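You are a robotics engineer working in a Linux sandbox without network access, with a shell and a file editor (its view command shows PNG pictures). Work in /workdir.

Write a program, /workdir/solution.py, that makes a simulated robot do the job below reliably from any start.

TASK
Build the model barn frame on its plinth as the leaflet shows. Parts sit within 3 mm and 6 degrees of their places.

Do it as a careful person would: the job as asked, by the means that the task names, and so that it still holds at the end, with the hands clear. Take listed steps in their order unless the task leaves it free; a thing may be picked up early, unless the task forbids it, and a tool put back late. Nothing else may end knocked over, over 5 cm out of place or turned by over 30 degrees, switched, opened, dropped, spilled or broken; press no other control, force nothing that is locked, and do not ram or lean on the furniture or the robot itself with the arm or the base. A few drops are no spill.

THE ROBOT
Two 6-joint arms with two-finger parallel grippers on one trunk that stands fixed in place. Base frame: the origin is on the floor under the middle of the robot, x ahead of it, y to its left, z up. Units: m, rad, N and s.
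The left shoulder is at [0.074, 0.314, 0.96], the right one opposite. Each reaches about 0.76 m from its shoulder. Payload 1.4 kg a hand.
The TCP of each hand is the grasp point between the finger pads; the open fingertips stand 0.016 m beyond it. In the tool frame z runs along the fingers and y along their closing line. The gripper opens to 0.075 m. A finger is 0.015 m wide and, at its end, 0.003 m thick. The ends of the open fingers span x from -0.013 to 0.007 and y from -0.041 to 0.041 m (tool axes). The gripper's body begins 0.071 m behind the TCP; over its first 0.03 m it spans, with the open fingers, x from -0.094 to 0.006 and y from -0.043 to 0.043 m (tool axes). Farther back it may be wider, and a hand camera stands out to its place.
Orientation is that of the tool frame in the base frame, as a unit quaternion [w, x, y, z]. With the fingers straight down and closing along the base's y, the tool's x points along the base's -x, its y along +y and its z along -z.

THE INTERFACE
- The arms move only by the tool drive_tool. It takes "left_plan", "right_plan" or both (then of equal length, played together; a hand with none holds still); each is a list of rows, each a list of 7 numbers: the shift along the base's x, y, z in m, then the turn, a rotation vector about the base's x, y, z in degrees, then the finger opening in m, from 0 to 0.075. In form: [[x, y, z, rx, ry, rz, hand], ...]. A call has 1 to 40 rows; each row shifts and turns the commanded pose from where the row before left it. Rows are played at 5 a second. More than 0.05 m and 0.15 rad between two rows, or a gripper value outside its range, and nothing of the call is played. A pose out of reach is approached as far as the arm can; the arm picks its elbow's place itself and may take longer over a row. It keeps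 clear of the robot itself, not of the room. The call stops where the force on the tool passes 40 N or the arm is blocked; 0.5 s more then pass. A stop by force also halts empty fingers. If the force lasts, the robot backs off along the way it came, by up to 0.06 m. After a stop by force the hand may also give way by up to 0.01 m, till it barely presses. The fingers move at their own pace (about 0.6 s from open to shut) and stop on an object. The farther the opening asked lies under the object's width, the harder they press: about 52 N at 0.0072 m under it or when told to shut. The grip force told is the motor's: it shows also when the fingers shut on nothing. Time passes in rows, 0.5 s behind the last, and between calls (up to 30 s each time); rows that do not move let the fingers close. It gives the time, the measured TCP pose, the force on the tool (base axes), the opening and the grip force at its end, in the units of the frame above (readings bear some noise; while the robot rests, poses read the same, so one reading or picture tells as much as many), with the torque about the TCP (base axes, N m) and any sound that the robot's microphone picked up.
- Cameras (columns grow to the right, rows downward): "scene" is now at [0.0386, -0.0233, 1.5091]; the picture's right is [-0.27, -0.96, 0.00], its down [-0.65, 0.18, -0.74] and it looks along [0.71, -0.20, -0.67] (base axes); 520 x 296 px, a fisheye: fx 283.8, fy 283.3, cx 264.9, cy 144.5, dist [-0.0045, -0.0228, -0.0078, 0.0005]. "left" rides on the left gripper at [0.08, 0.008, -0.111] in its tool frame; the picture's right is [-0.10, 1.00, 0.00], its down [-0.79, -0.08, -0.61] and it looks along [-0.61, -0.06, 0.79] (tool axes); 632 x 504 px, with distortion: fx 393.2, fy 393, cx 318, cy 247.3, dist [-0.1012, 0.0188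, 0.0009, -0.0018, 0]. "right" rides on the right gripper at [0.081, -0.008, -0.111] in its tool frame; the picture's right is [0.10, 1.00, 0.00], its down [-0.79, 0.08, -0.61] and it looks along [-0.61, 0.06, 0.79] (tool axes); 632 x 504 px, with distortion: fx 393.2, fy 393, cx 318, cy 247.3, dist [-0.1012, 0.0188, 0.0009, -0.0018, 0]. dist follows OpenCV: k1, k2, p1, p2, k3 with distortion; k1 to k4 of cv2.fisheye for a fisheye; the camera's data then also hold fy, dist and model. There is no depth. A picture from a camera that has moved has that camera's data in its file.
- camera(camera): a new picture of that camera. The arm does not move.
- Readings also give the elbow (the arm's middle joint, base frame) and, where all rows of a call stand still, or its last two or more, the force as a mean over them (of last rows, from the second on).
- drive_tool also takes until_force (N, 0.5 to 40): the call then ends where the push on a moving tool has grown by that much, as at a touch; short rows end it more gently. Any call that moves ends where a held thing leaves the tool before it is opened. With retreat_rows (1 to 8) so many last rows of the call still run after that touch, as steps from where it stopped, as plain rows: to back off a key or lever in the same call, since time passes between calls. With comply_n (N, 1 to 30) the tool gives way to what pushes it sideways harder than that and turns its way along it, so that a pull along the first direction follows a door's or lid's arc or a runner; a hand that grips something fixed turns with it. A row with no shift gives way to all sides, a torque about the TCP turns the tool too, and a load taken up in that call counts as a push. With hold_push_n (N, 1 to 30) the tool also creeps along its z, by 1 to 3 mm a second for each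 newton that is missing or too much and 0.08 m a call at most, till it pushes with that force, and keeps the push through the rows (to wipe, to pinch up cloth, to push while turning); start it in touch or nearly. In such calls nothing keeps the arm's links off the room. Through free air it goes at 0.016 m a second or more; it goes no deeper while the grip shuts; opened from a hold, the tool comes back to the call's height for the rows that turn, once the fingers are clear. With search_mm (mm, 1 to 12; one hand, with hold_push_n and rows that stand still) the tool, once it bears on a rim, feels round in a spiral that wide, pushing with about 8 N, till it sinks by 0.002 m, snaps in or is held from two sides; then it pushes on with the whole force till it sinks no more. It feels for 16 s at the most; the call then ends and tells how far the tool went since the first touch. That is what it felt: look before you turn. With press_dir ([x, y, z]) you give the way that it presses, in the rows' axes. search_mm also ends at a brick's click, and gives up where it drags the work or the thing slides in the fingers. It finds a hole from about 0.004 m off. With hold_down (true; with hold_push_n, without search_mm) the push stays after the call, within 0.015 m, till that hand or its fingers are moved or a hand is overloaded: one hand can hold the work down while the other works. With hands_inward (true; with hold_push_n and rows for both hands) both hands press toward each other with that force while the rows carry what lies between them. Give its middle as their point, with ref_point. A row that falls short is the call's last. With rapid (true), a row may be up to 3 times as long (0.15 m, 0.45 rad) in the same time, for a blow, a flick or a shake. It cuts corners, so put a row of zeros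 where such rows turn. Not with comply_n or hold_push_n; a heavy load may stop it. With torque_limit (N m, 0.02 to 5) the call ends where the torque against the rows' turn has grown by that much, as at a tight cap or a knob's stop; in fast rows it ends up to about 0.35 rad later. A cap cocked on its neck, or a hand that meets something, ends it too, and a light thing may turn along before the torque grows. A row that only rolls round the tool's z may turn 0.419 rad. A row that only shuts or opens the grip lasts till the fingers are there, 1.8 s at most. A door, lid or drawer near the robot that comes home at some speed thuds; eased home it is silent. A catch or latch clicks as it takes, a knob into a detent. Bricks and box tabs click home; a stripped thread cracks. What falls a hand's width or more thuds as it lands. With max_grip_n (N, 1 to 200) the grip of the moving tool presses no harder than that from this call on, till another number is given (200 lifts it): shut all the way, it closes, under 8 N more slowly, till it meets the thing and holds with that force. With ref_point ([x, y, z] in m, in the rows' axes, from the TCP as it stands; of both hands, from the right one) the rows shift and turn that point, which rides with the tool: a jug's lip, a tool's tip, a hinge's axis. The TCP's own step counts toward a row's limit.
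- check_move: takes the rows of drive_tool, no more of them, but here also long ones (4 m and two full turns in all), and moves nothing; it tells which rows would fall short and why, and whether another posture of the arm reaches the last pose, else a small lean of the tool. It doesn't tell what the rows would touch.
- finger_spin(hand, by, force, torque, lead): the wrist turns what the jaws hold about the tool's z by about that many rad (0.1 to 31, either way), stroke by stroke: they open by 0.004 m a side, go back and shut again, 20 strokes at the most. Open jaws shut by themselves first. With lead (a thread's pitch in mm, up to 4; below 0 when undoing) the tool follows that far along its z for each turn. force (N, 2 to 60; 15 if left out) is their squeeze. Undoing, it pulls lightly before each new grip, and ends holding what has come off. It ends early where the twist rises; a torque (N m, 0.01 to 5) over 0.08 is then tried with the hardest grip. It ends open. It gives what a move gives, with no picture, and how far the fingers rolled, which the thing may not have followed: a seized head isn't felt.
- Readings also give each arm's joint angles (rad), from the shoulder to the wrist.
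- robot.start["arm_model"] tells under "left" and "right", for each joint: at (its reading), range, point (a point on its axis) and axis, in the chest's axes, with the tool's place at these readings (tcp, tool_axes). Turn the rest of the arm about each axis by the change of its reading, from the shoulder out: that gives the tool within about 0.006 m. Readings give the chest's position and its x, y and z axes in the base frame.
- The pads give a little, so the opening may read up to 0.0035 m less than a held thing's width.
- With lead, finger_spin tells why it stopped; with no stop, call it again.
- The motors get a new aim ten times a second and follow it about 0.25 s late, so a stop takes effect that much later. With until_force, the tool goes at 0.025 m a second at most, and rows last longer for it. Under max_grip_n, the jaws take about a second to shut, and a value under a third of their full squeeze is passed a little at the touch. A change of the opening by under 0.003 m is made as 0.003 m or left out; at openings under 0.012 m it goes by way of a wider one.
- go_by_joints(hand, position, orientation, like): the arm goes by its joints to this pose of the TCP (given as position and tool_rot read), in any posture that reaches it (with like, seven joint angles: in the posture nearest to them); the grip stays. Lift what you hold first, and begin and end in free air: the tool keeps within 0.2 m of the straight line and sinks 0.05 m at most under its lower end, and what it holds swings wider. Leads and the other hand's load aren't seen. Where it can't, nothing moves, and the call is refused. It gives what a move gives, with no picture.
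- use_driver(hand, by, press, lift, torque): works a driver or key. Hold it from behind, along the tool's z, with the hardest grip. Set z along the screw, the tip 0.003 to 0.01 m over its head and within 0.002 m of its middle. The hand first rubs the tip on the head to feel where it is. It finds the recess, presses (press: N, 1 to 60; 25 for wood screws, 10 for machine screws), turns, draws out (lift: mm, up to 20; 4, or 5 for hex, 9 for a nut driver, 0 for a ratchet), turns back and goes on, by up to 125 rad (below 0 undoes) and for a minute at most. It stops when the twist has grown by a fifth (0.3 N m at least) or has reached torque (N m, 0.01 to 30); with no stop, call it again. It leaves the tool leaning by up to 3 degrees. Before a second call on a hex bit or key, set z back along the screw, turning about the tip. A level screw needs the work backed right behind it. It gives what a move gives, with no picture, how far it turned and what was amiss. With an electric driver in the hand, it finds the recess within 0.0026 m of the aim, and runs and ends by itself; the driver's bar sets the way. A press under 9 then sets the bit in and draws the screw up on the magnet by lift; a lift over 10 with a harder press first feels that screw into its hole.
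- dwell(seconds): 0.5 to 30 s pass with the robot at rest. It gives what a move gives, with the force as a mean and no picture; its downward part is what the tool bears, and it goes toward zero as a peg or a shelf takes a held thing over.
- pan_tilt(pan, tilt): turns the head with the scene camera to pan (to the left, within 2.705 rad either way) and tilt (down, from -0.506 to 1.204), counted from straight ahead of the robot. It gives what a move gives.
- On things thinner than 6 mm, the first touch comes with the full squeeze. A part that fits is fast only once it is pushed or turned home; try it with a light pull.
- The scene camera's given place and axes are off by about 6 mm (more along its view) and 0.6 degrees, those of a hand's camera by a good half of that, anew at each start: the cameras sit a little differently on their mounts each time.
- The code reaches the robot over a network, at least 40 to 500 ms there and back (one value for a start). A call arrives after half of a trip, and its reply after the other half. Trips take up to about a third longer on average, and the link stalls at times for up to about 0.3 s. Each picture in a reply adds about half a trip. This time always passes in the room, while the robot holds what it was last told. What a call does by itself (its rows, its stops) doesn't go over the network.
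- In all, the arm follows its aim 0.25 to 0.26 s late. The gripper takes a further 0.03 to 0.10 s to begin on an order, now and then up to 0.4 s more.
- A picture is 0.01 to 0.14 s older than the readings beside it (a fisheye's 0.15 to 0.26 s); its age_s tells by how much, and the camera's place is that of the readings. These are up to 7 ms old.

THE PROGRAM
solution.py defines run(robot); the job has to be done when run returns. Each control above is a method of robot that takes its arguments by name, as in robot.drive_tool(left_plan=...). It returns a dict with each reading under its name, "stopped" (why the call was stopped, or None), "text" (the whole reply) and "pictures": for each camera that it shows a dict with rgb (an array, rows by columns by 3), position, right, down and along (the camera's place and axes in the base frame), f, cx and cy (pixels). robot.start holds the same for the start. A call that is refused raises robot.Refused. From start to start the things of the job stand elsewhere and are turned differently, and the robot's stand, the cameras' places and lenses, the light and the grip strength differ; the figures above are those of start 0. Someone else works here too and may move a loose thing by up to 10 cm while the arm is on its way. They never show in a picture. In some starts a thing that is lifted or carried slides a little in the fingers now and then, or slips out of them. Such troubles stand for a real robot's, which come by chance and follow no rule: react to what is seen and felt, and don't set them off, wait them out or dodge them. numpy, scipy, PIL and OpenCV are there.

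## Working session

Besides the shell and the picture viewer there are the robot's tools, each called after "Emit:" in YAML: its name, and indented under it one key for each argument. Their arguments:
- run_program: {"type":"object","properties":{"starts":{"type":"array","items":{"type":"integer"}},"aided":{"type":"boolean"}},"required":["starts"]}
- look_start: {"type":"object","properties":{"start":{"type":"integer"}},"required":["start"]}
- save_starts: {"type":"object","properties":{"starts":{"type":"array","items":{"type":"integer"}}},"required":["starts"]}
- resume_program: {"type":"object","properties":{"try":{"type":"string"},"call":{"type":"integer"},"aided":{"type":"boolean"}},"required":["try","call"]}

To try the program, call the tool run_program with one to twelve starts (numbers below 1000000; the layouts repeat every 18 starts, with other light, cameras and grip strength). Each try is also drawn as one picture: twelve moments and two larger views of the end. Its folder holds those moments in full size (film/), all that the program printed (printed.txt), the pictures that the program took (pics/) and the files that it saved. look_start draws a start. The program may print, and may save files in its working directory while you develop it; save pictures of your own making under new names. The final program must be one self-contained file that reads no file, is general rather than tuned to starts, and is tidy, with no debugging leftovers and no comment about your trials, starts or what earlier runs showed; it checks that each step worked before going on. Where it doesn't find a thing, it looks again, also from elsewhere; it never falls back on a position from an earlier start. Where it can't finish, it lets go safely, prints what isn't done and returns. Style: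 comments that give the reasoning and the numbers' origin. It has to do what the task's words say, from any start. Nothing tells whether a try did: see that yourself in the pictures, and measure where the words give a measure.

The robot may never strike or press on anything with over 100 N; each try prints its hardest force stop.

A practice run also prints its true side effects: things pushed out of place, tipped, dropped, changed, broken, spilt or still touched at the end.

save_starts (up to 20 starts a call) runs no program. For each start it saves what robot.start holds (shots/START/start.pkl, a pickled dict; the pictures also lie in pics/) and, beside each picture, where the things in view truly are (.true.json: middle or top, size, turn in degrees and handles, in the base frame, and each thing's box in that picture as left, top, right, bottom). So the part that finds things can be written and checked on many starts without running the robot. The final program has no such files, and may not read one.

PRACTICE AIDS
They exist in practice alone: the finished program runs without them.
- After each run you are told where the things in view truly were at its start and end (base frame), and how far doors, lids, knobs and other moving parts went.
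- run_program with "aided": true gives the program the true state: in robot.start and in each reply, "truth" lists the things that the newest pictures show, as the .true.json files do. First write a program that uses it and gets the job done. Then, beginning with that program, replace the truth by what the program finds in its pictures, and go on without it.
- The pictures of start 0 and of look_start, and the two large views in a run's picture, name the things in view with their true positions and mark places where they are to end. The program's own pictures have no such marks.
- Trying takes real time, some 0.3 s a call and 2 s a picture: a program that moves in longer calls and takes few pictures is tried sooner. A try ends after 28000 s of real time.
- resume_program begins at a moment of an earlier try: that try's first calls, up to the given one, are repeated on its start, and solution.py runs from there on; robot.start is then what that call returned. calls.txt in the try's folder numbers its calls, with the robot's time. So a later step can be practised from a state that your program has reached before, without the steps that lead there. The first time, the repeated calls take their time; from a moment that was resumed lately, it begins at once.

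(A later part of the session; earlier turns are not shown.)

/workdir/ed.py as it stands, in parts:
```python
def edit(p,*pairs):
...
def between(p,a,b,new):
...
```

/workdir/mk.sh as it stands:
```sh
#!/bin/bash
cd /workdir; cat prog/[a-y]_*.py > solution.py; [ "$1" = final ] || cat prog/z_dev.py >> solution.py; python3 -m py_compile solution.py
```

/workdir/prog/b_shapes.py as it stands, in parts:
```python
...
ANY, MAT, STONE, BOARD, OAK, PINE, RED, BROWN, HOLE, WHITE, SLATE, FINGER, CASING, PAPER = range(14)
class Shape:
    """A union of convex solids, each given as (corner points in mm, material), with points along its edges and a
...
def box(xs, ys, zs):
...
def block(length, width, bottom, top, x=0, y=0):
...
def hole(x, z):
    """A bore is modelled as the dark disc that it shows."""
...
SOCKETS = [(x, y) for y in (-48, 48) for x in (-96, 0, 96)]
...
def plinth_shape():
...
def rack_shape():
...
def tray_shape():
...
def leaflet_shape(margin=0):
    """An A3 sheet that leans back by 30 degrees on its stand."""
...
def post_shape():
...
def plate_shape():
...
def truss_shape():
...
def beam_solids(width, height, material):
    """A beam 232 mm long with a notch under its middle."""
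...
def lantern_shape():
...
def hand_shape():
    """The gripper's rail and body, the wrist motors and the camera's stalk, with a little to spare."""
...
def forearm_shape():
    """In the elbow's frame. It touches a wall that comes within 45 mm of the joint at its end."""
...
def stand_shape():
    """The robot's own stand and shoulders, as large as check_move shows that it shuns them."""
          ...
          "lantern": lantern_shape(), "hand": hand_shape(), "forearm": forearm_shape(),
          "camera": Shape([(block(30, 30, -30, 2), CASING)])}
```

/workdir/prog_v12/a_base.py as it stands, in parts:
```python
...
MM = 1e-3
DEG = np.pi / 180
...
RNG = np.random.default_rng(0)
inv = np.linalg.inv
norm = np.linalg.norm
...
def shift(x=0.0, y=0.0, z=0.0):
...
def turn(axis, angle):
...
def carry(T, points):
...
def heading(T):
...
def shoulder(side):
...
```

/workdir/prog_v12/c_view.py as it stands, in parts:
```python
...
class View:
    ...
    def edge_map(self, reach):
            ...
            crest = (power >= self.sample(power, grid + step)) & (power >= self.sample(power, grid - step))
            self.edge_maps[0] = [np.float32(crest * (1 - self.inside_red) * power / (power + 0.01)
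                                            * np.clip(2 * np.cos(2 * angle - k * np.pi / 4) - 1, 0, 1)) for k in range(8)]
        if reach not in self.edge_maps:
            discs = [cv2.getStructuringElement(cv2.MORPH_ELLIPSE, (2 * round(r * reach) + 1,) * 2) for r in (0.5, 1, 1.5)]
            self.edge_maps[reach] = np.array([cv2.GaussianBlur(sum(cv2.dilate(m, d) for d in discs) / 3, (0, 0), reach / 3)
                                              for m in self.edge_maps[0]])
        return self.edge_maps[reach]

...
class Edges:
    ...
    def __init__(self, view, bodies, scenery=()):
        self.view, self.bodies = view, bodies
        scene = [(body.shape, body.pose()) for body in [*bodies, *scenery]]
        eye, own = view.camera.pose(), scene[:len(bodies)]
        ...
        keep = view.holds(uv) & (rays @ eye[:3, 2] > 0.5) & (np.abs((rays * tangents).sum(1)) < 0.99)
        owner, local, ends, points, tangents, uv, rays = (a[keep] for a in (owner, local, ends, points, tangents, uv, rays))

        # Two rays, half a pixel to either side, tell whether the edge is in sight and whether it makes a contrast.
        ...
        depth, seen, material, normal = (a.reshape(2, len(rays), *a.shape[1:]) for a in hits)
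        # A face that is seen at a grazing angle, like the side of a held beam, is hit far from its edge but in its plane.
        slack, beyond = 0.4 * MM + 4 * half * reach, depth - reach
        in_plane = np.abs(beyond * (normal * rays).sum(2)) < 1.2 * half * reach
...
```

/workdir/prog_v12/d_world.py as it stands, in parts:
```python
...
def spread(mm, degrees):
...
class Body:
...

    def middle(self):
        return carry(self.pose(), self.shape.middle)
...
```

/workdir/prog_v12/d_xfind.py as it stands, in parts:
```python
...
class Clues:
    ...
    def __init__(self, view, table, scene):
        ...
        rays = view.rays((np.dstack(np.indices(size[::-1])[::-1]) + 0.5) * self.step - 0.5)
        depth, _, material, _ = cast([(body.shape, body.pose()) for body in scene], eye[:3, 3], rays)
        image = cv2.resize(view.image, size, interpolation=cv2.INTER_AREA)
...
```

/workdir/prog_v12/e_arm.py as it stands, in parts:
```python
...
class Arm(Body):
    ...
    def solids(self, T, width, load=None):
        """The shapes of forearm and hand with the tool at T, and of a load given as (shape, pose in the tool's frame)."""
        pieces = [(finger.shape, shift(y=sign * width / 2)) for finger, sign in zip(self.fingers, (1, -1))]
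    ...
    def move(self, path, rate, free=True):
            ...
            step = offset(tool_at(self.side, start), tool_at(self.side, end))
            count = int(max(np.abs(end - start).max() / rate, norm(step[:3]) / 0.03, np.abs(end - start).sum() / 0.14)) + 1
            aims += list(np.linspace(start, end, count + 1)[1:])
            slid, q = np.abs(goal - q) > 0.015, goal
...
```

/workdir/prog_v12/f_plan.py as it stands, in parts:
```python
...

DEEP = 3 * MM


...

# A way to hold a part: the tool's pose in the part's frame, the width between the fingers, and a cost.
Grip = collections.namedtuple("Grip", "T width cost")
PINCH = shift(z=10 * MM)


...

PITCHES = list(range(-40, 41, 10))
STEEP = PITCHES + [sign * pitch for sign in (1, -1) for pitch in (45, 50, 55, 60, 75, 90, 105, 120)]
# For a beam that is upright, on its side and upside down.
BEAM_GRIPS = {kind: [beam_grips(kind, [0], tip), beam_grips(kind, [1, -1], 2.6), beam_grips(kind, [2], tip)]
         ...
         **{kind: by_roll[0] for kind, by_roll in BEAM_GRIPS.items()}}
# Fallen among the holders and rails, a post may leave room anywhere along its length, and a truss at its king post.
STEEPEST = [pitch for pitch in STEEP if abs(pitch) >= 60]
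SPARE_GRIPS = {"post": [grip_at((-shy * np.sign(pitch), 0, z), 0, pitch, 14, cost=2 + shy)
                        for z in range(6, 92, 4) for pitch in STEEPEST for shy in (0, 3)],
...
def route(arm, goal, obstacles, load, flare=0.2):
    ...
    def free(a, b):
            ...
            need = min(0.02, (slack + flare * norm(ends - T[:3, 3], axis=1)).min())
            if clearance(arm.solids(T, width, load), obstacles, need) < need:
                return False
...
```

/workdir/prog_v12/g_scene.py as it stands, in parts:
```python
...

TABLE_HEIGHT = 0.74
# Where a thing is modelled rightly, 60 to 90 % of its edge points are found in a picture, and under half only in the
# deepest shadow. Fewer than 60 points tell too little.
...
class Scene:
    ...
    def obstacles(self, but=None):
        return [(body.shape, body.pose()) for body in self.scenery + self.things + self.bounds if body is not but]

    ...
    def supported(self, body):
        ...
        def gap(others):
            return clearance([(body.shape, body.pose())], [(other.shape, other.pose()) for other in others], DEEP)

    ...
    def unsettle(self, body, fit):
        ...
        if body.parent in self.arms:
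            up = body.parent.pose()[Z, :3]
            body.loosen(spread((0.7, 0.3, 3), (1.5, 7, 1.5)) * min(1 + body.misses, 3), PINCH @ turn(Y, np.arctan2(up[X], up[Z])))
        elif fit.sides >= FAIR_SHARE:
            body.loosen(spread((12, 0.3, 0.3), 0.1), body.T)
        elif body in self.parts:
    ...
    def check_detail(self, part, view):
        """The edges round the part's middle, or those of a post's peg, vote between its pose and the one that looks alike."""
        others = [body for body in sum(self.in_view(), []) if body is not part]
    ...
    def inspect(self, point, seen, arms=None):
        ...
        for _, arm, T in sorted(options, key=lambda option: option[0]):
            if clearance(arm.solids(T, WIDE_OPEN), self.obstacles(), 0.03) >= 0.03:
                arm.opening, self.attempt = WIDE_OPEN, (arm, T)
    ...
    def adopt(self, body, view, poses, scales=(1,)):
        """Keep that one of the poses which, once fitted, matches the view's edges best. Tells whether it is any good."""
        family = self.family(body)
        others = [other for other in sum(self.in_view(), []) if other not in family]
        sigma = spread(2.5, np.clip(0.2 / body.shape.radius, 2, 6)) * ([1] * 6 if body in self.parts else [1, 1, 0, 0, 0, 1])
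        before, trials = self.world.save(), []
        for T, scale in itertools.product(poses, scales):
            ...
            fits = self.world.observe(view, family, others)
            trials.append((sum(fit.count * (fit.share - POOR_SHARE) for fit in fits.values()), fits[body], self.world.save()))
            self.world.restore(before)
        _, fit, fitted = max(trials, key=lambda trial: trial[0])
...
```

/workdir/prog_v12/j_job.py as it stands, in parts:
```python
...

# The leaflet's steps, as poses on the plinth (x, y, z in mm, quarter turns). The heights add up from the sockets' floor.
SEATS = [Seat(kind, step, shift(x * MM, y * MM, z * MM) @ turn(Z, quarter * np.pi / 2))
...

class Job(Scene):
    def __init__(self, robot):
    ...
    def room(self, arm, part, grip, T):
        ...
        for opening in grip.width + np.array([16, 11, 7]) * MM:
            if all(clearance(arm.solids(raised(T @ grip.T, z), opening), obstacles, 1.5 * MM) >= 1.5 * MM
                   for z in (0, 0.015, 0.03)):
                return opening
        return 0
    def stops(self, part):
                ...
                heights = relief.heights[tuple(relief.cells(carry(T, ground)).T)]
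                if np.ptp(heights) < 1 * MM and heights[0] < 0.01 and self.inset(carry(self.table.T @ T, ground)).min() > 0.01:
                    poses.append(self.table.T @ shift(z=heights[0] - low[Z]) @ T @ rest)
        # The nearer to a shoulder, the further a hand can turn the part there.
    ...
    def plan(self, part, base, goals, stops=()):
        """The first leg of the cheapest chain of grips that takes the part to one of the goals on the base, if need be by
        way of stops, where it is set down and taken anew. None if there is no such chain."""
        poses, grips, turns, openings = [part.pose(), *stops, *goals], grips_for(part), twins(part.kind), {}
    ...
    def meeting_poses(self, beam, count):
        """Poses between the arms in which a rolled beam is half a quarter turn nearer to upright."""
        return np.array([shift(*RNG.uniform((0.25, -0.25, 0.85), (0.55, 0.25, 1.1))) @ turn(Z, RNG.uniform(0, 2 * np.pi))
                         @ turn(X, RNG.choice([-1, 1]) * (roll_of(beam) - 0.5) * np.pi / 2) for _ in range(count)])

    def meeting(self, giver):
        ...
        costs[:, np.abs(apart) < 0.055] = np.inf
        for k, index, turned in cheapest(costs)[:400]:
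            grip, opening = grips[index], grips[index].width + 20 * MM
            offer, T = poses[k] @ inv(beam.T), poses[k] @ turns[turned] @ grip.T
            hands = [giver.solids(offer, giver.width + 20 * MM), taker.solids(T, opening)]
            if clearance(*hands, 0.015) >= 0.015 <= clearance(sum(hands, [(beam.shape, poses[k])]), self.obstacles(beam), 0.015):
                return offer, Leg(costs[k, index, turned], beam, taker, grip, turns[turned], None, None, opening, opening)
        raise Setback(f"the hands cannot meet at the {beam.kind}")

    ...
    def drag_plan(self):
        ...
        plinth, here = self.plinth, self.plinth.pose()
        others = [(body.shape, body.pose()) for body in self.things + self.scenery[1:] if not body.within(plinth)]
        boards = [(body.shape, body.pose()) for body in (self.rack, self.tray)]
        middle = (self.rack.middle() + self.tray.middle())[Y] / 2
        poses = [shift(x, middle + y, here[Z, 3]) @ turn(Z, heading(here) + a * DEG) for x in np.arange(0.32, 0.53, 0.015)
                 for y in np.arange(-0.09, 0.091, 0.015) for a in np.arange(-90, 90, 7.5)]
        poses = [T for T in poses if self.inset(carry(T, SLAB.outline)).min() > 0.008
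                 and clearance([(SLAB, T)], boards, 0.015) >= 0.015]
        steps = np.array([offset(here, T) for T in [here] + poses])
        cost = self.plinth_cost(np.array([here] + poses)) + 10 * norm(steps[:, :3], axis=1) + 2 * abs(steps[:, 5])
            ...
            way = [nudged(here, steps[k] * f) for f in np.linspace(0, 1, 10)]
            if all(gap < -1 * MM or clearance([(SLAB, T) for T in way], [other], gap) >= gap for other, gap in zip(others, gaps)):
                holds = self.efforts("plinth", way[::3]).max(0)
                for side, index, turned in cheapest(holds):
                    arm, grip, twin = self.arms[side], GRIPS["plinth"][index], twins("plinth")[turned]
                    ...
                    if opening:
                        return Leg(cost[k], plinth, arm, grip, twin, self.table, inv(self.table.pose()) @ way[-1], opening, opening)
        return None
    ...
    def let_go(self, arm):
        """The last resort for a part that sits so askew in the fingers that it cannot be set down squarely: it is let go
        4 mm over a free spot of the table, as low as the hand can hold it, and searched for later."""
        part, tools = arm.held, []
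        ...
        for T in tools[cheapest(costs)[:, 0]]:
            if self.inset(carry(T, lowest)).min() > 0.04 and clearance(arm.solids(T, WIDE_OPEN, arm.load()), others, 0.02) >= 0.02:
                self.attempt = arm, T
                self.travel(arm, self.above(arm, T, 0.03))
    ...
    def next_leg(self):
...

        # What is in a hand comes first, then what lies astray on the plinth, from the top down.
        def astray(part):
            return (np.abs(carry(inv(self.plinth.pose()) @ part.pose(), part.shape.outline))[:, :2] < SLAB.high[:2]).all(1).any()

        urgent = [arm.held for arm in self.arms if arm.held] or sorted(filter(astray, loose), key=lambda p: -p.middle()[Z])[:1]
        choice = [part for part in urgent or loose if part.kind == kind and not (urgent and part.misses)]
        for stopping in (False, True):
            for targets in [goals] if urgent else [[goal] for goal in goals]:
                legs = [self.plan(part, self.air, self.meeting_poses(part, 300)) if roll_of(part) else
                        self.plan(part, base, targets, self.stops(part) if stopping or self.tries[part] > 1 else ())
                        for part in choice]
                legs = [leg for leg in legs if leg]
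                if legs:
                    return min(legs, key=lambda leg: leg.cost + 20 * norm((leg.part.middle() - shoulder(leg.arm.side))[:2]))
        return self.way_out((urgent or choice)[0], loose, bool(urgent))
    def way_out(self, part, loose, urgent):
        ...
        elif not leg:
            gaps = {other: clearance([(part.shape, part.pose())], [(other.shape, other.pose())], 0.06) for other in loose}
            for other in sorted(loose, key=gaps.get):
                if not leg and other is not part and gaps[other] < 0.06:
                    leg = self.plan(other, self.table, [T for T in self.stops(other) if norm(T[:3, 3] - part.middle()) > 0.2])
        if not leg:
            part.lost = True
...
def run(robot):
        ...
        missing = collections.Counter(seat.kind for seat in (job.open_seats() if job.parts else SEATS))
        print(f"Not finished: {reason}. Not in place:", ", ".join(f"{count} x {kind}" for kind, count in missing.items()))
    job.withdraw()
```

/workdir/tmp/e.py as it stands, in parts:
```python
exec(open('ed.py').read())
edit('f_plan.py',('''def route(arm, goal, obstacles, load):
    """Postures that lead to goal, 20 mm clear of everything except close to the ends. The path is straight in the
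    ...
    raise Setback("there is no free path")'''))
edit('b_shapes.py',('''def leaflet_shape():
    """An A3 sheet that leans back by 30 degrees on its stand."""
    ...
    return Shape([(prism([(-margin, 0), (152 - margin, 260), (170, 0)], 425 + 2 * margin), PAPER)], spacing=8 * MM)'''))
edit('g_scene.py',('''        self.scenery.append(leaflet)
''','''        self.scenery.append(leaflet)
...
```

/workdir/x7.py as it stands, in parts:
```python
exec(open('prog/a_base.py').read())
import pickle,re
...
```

```bash
cd /workdir; python - <<'E'
exec(open('ed.py').read())
edit('b_shapes.py',("""          "camera": Shape([(block(30, 30, -30, 2), CASING)])}""","""          "camera": Shape([(block(30, 30, -30, 2), CASING)]), "stand": stand_shape()}"""))
edit('c_view.py',
("""            self.edge_maps[0] = [np.float32(crest * (1 - self.inside_red) * power / (power + 0.01)
                                            * np.clip(2 * np.cos(2 * angle - k * np.pi / 4) - 1, 0, 1)) for k in range(8)]
""","""            strength = crest * (1 - self.inside_red) * power / (power + 0.01)
            self.edge_maps[0] = [np.float32(strength * np.clip(2 * np.cos(2 * angle - k * np.pi / 4) - 1, 0, 1))
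                                 for k in range(8)]
"""),
("""            discs = [cv2.getStructuringElement(cv2.MORPH_ELLIPSE, (2 * round(r * reach) + 1,) * 2) for r in (0.5, 1, 1.5)]
            self.edge_maps[reach] = np.array([cv2.GaussianBlur(sum(cv2.dilate(m, d) for d in discs) / 3, (0, 0), reach / 3)
                                              for m in self.edge_maps[0]])
""","""            discs = [cv2.getStructuringElement(cv2.MORPH_ELLIPSE, (2 * round(share * reach) + 1,) * 2)
                     for share in (0.5, 1, 1.5)]
            widened = [sum(cv2.dilate(edges, disc) for disc in discs) / 3 for edges in self.edge_maps[0]]
            self.edge_maps[reach] = np.array([cv2.GaussianBlur(edges, (0, 0), reach / 3) for edges in widened])
"""),
("""        owner, local, ends, points, tangents, uv, rays = (a[keep] for a in (owner, local, ends, points, tangents, uv, rays))
""","""        owner, local, ends, points, tangents = (a[keep] for a in (owner, local, ends, points, tangents))
        uv, rays = uv[keep], rays[keep]
"""),
("""        # A face that is seen at a grazing angle, like the side of a held beam, is hit far from its edge but in its plane.
""","""        # A face seen at a grazing angle, like the side of a held beam, is hit far from its edge but in its plane.
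"""))
edit('e_arm.py',
('''"""The shapes of forearm and hand with the tool at T, and of a load given as (shape, pose in the tool's frame)."""''',
 '''"""The shapes of forearm and hand with the tool at T, and of a load, given as (shape, pose in the tool)."""'''),
("""            count = int(max(np.abs(end - start).max() / rate, norm(step[:3]) / 0.03, np.abs(end - start).sum() / 0.14)) + 1
""","""            turns = np.abs(end - start)
            count = int(max(turns.max() / rate, norm(step[:3]) / 0.03, turns.sum() / 0.14)) + 1
"""))
edit('f_plan.py',
("""DEEP = 3 * MM
""","""# An overlap beyond this is more than the error of two fitted poses.
DEEP = 3 * MM
"""),
("""Grip = collections.namedtuple("Grip", "T width cost")
PINCH""","""Grip = collections.namedtuple("Grip", "T width cost")
# The fingers taper, so they pinch a part near their ends and not at the TCP.
PINCH"""),
("""PITCHES = list(range(-40, 41, 10))
STEEP = PITCHES + [sign * pitch for sign in (1, -1) for pitch in (45, 50, 55, 60, 75, 90, 105, 120)]
""","""# How far the hand may lean about its closing line, in degrees from the part's upright.
PITCHES = list(range(-40, 41, 10))
STEEP = PITCHES + [sign * pitch for sign in (1, -1) for pitch in (45, 50, 55, 60, 75, 90, 105, 120)]
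STEEPEST = [pitch for pitch in STEEP if abs(pitch) >= 60]
"""),
("""king post.
STEEPEST = [pitch for pitch in STEEP if abs(pitch) >= 60]
""","""king post.
"""))
edit('g_scene.py',
("""            up = body.parent.pose()[Z, :3]
            body.loosen(spread((0.7, 0.3, 3), (1.5, 7, 1.5)) * min(1 + body.misses, 3), PINCH @ turn(Y, np.arctan2(up[X], up[Z])))
""","""            up = body.parent.pose()[Z, :3]
            plumb = PINCH @ turn(Y, np.arctan2(up[X], up[Z]))
            body.loosen(spread((0.7, 0.3, 3), (1.5, 7, 1.5)) * min(1 + body.misses, 3), plumb)
"""),
('''"""The edges round the part's middle, or those of a post's peg, vote between its pose and the one that looks alike."""''',
 '''"""The edges round a part's middle, or of a post's peg, vote between its pose and the one that looks alike."""'''),
('''"""Keep that one of the poses which, once fitted, matches the view's edges best. Tells whether it is any good."""''',
 '''"""Keep the pose which, once fitted, matches the view's edges best. Tells whether it is any good."""'''),
("""        sigma = spread(2.5, np.clip(0.2 / body.shape.radius, 2, 6)) * ([1] * 6 if body in self.parts else [1, 1, 0, 0, 0, 1])
""","""        freedom = [1] * 6 if body in self.parts else [1, 1, 0, 0, 0, 1]
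        sigma = spread(2.5, np.clip(0.2 / body.shape.radius, 2, 6)) * freedom
"""),
("""            trials.append((sum(fit.count * (fit.share - POOR_SHARE) for fit in fits.values()), fits[body], self.world.save()))
""","""            score = sum(fit.count * (fit.share - POOR_SHARE) for fit in fits.values())
            trials.append((score, fits[body], self.world.save()))
"""),
("""TABLE_HEIGHT = 0.74
""","""# The table's top is this high wherever the robot stands; the hands' pictures then correct it by a few millimetres.
TABLE_HEIGHT = 0.74
"""))
between('j_job.py',"# The leaflet's steps","class Job",'''# The leaflet's steps: the part, its spots on the plinth and its height (mm), and its quarter turns. The heights add up
# from the sockets' floor.
STEPS = [("post", SOCKETS, 14, 0), ("plate", [(0, -48), (0, 48)], 110, 0),
         ("truss", [(-96, 0), (0, 0), (96, 0)], 120, 1), ("purlin", [(0, -38), (0, 38)], 154, 0),
         ("ridge", [(0, 0)], 180, 0), ("lantern", [(0, 0)], 193, 0)]
SEATS = [Seat(kind, step, shift(x * MM, y * MM, z * MM) @ turn(Z, quarter * np.pi / 2))
         for step, (kind, spots, z, quarter) in enumerate(STEPS) for x, y in spots]
# How far a part sinks from its first possible touch to its seat (mm).
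DEPTH = {"post": 16, "plate": 19, "truss": 9, "purlin": 9, "ridge": 9, "lantern": 9}
# How high it may seem to stand and yet count as home (mm). The picture tells a held part's height to about 2 mm, while
# a part that is caught stands high by its whole depth. Only a plate can jam half way.
SEEMS_HOME = {"post": 7, "plate": 4.5, "truss": 3.2, "purlin": 3.2, "ridge": 3.2, "lantern": 3.2}
# Pegs, sockets and slots centre the other parts, but nothing locates these two lengthwise. Of the 3 mm allowed, 1 is
# kept for the pictures' error, and the ridge leaves another 0.6 for the play of the lantern that it carries.
SLIDING = {"purlin": 2 * MM, "ridge": 1.4 * MM}
# Laying a beam anew under finished work is worth its risk only a little farther off.
CREPT = 2.3 * MM
# An easy pose has an effort of about 1, so a part is set down and taken anew only to avoid very awkward ones.
LEG_COST = 10
SLAB = Shape([(block(240, 140, 0, 14), STONE)], spacing=8 * MM)


''')
edit('j_job.py',
("""                if np.ptp(heights) < 1 * MM and heights[0] < 0.01 and self.inset(carry(self.table.T @ T, ground)).min() > 0.01:
""","""                flat = np.ptp(heights) < 1 * MM and heights[0] < 0.01
                if flat and self.inset(carry(self.table.T @ T, ground)).min() > 0.01:
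"""),
('''        """The first leg of the cheapest chain of grips that takes the part to one of the goals on the base, if need be by
        way of stops, where it is set down and taken anew. None if there is no such chain."""''',
'''        """The first leg of the cheapest chain of grips that takes the part to one of the goals on the base, if need be
        by way of stops, where it is set down and taken anew. None if there is no such chain."""'''),
("""        return np.array([shift(*RNG.uniform((0.25, -0.25, 0.85), (0.55, 0.25, 1.1))) @ turn(Z, RNG.uniform(0, 2 * np.pi))
                         @ turn(X, RNG.choice([-1, 1]) * (roll_of(beam) - 0.5) * np.pi / 2) for _ in range(count)])
""","""        low, high, roll = (0.25, -0.25, 0.85), (0.55, 0.25, 1.1), (roll_of(beam) - 0.5) * np.pi / 2
        return np.array([shift(*RNG.uniform(low, high)) @ turn(Z, RNG.uniform(0, 2 * np.pi))
                         @ turn(X, RNG.choice([-1, 1]) * roll) for _ in range(count)])
"""),
("""        for k, index, turned in cheapest(costs)[:400]:
            grip, opening = grips[index], grips[index].width + 20 * MM
            offer, T = poses[k] @ inv(beam.T), poses[k] @ turns[turned] @ grip.T
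            hands = [giver.solids(offer, giver.width + 20 * MM), taker.solids(T, opening)]
            if clearance(*hands, 0.015) >= 0.015 <= clearance(sum(hands, [(beam.shape, poses[k])]), self.obstacles(beam), 0.015):
                return offer, Leg(costs[k, index, turned], beam, taker, grip, turns[turned], None, None, opening, opening)
""","""        for k, index, turned in cheapest(costs)[:400]:
            grip, twin, opening = grips[index], turns[turned], grips[index].width + 20 * MM
            offer = poses[k] @ inv(beam.T)
            hands = [giver.solids(offer, giver.width + 20 * MM), taker.solids(poses[k] @ twin @ grip.T, opening)]
            if clear(*hands, 0.015) and clear(sum(hands, [(beam.shape, poses[k])]), self.obstacles(beam), 0.015):
                return offer, Leg(costs[k, index, turned], beam, taker, grip, twin, None, None, opening, opening)
"""),
("""        poses = [shift(x, middle + y, here[Z, 3]) @ turn(Z, heading(here) + a * DEG) for x in np.arange(0.32, 0.53, 0.015)
                 for y in np.arange(-0.09, 0.091, 0.015) for a in np.arange(-90, 90, 7.5)]
        poses = [T for T in poses if self.inset(carry(T, SLAB.outline)).min() > 0.008
                 and clearance([(SLAB, T)], boards, 0.015) >= 0.015]
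""","""        grid = box(np.arange(0.32, 0.53, 0.015), np.arange(-0.09, 0.091, 0.015), np.arange(-90, 90, 7.5))
        poses = [shift(x, middle + y, here[Z, 3]) @ turn(Z, heading(here) + a * DEG) for x, y, a in grid]
        poses = [T for T in poses
                 if self.inset(carry(T, SLAB.outline)).min() > 0.008 and clear([(SLAB, T)], boards, 0.015)]
"""),
("""            if all(gap < -1 * MM or clearance([(SLAB, T) for T in way], [other], gap) >= gap for other, gap in zip(others, gaps)):
                holds = self.efforts("plinth", way[::3]).max(0)
""","""            swept = [(SLAB, T) for T in way]
            if all(gap < -1 * MM or clear(swept, [other], gap) for other, gap in zip(others, gaps)):
                holds, place = self.efforts("plinth", way[::3]).max(0), inv(self.table.pose()) @ way[-1]
"""),
("self.table, inv(self.table.pose()) @ way[-1], opening, opening)","self.table, place, opening, opening)"),
('''        """The last resort for a part that sits so askew in the fingers that it cannot be set down squarely: it is let go
        4 mm over a free spot of the table, as low as the hand can hold it, and searched for later."""''',
'''        """The last resort for a part that sits so askew in the fingers that it cannot be set down squarely: it is
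        let go 4 mm over a free spot of the table, as low as the hand can hold it, and searched for later."""'''),
("""            if self.inset(carry(T, lowest)).min() > 0.04 and clearance(arm.solids(T, WIDE_OPEN, arm.load()), others, 0.02) >= 0.02:
""","""            if self.inset(carry(T, lowest)).min() > 0.04 and clear(arm.solids(T, WIDE_OPEN, arm.load()), others, 0.02):
"""),
("""            if all(clearance(arm.solids(raised(T @ grip.T, z), opening), obstacles, 1.5 * MM) >= 1.5 * MM
                   for z in (0, 0.015, 0.03)):
""","""            if all(clear(arm.solids(raised(T @ grip.T, z), opening), obstacles, 1.5 * MM) for z in (0, 0.015, 0.03)):
"""),
("""        # What is in a hand comes first, then what lies astray on the plinth, from the top down.
        def astray(part):
            return (np.abs(carry(inv(self.plinth.pose()) @ part.pose(), part.shape.outline))[:, :2] < SLAB.high[:2]).all(1).any()

        urgent = [arm.held for arm in self.arms if arm.held] or sorted(filter(astray, loose), key=lambda p: -p.middle()[Z])[:1]
""","""        def astray(part):
            outline = carry(inv(self.plinth.pose()) @ part.pose(), part.shape.outline)
            return (np.abs(outline[:, :2]) < SLAB.high[:2]).all(1).any()

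        def near_first(leg):
            return leg.cost + 20 * norm((leg.part.middle() - shoulder(leg.arm.side))[:2])

        # What is in a hand comes first, then what lies astray on the plinth, from the top down.
        urgent = ([arm.held for arm in self.arms if arm.held]
                  or sorted(filter(astray, loose), key=lambda part: -part.middle()[Z])[:1])
"""),
("min(legs, key=lambda leg: leg.cost + 20 * norm((leg.part.middle() - shoulder(leg.arm.side))[:2]))","min(legs, key=near_first)"),
("""            gaps = {other: clearance([(part.shape, part.pose())], [(other.shape, other.pose())], 0.06) for other in loose}
""","""            gaps = {other: clearance([part.solid()], [other.solid()], 0.06) for other in loose}
"""),
("""                    leg = self.plan(other, self.table, [T for T in self.stops(other) if norm(T[:3, 3] - part.middle()) > 0.2])
""","""                    away = [T for T in self.stops(other) if norm(T[:3, 3] - part.middle()) > 0.2]
                    leg = self.plan(other, self.table, away)
"""),
("""        print(f"Not finished: {reason}. Not in place:", ", ".join(f"{count} x {kind}" for kind, count in missing.items()))
""","""        print(f"Not finished: {reason}.")
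        print("Not in place:", ", ".join(f"{count} x {kind}" for kind, count in missing.items()) or "nothing")
"""),
("[(body.shape, body.pose()) for body in self.things + self.scenery[1:] if not body.within(plinth)]","[body.solid() for body in self.things + self.scenery[1:] if not body.within(plinth)]"),
("[(body.shape, body.pose()) for body in (self.rack, self.tray)]","[self.rack.solid(), self.tray.solid()]"))
edit('f_plan.py',("""# A way to hold a part""","""def clear(movers, obstacles, gap):
    return clearance(movers, obstacles, gap) >= gap


# A way to hold a part"""),
("if clearance(arm.solids(T, width, load), obstacles, need) < need:","if not clear(arm.solids(T, width, load), obstacles, need):"))
edit('d_world.py',("""    def middle(self):""","""    def solid(self):
        return self.shape, self.pose()

    def middle(self):"""))
edit('g_scene.py',
("[(body.shape, body.pose()) for body in self.scenery + self.things + self.bounds if body is not but]","[body.solid() for body in self.scenery + self.things + self.bounds if body is not but]"),
("clearance([(body.shape, body.pose())], [(other.shape, other.pose()) for other in others], DEEP)","clearance([body.solid()], [other.solid() for other in others], DEEP)"),
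("if clearance(arm.solids(T, WIDE_OPEN), self.obstacles(), 0.03) >= 0.03:","if clear(arm.solids(T, WIDE_OPEN), self.obstacles(), 0.03):"))
edit('c_view.py',("scene = [(body.shape, body.pose()) for body in [*bodies, *scenery]]","scene = [body.solid() for body in [*bodies, *scenery]]"))
edit('d_xfind.py',("cast([(body.shape, body.pose()) for body in scene]","cast([body.solid() for body in scene]"))
import glob
for f in glob.glob('prog/[a-y]_*.py'):
    s=open(f).read().strip('\n')+'\n'
    open(f,'w').write(s if f.endswith('a_base.py') else '\n\n'+s)
E
awk 'length>120{print FILENAME":"FNR": "$0}' prog/[a-y]_*.py; ./mk.sh final; wc -l solution.py; (python z21.py runs/030_start435 > tmp/o1.txt 2>&1 & python z21.py runs/030_start434 > tmp/o2.txt 2>&1; wait); tail -n 3 tmp/o1.txt tmp/o2.txt | cut -c1-400
```

```text
2061 solution.py
==> tmp/o1.txt <==


runs/030_start435 45 290 lines differ: 35 ('guess tray [ 530.7 -262.3  740. ] yaw -1 up [ 0. -0.  1.] ', 'guess tray [ 529.8 -262.6  740. ] yaw 0 up [-0. -0.  1.] ')

==> tmp/o2.txt <==


runs/030_start434 117 275 lines differ: 110 ('guess tray [ 524.5 -174.2  740. ] yaw -3 up [-0. -0.  1.] ', 'guess tray [ 523.4 -172.4  740. ] yaw -5 up [-0. -0.  1.] ')
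```

```bash
cd /workdir; python - <<'E'
exec(open('ed.py').read())
between('b_shapes.py','SHAPES = {',None,'''SHAPES = {"stand": stand_shape(), "plinth": plinth_shape(), "rack": rack_shape(), "tray": tray_shape(),
          "leaflet": leaflet_shape(), "post": post_shape(), "plate": plate_shape(), "truss": truss_shape(),
          "purlin": Shape(beam_solids(10, 16, RED)), "ridge": Shape(beam_solids(12, 22, BROWN) + [hole(0, 22)]),
          "lantern": lantern_shape(), "hand": hand_shape(), "forearm": forearm_shape(),
          "camera": Shape([(block(30, 30, -30, 2), CASING)])}
''')
E
./mk.sh final; (python z21.py runs/030_start435 > tmp/o1.txt 2>&1 & python z21.py runs/030_start434 > tmp/o2.txt 2>&1; wait); tail -n 3 tmp/o1.txt tmp/o2.txt | cut -c1-400
python - <<'E'
# unused names
import ast,re
s=open('/workdir/solution.py').read(); t=ast.parse(s)
names=set()
for n in ast.walk(t):
    if isinstance(n,(ast.FunctionDef,ast.ClassDef)): names.add(n.name)
    if isinstance(n,ast.Name) and isinstance(n.ctx,ast.Store): names.add(n.id)
    if isinstance(n,ast.Attribute) and isinstance(n.ctx,ast.Store): names.add(n.attr)
    if isinstance(n,ast.arg): names.add(n.arg)
print([n for n in names if len(re.findall(r'\b'+n+r'\b',s))<2])
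for f in ast.walk(t):
    if isinstance(f,ast.FunctionDef):
        st={n.id for n in ast.walk(f) if isinstance(n,ast.Name) and isinstance(n.ctx,ast.Store)}|{a.arg for a in f.args.args}
        ld={n.id for n in ast.walk(f) if isinstance(n,ast.Name) and isinstance(n.ctx,ast.Load)}
        u=st-ld-{'_','self'}
        if u: print(f.name,u)
print(re.findall(r'.*\b(?:trial|start \d|runs?|debug|TODO|open\()\b.*',s))
E
```

```text
==> tmp/o1.txt <==


runs/030_start435 290 290 lines differ: 0 

==> tmp/o2.txt <==


runs/030_start434 275 275 lines differ: 0 
['run']
["# Turns that change only a detail of a part: the way the lantern's saddle runs, the side of a beam's notch, or the end", '        _, fit, fitted = max(trials, key=lambda trial: trial[0])', 'def run(robot):']
```

```bash
cd /workdir; sed -i 's/\btrials\b/candidates/g; s/lambda trial: trial\[0\]/lambda candidate: candidate[0]/' prog/c_view.py prog/g_scene.py; awk 'length>120{print FILENAME":"FNR": "$0}' prog/[a-y]_*.py; grep -n candidate prog/*.py
```

```text
prog/c_view.py:234:            candidates = z[:, None] + (RNG.normal(size=(len(z), 24, 6)) * np.minimum(pixels / gain, 0.6)) @ vectors.T
prog/c_view.py:235:            candidates[:, 0] = z
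prog/c_view.py:236:            scores = score(candidates.reshape(-1, 6), reach).reshape(len(z), -1)
prog/c_view.py:237:            z = candidates[np.arange(len(z)), scores.argmax(1)]
prog/g_scene.py:319:        before, candidates = self.world.save(), []
prog/g_scene.py:324:            candidates.append((score, fits[body], self.world.save()))
prog/g_scene.py:326:        _, fit, fitted = max(candidates, key=lambda candidate: candidate[0])
```

```bash
cd /workdir; ./mk.sh final; cp -r prog prog_v13; cp solution.py final_v13.py; md5sum solution.py
```

```text
2c51624ec31f722b86033559d333a134  solution.py
```

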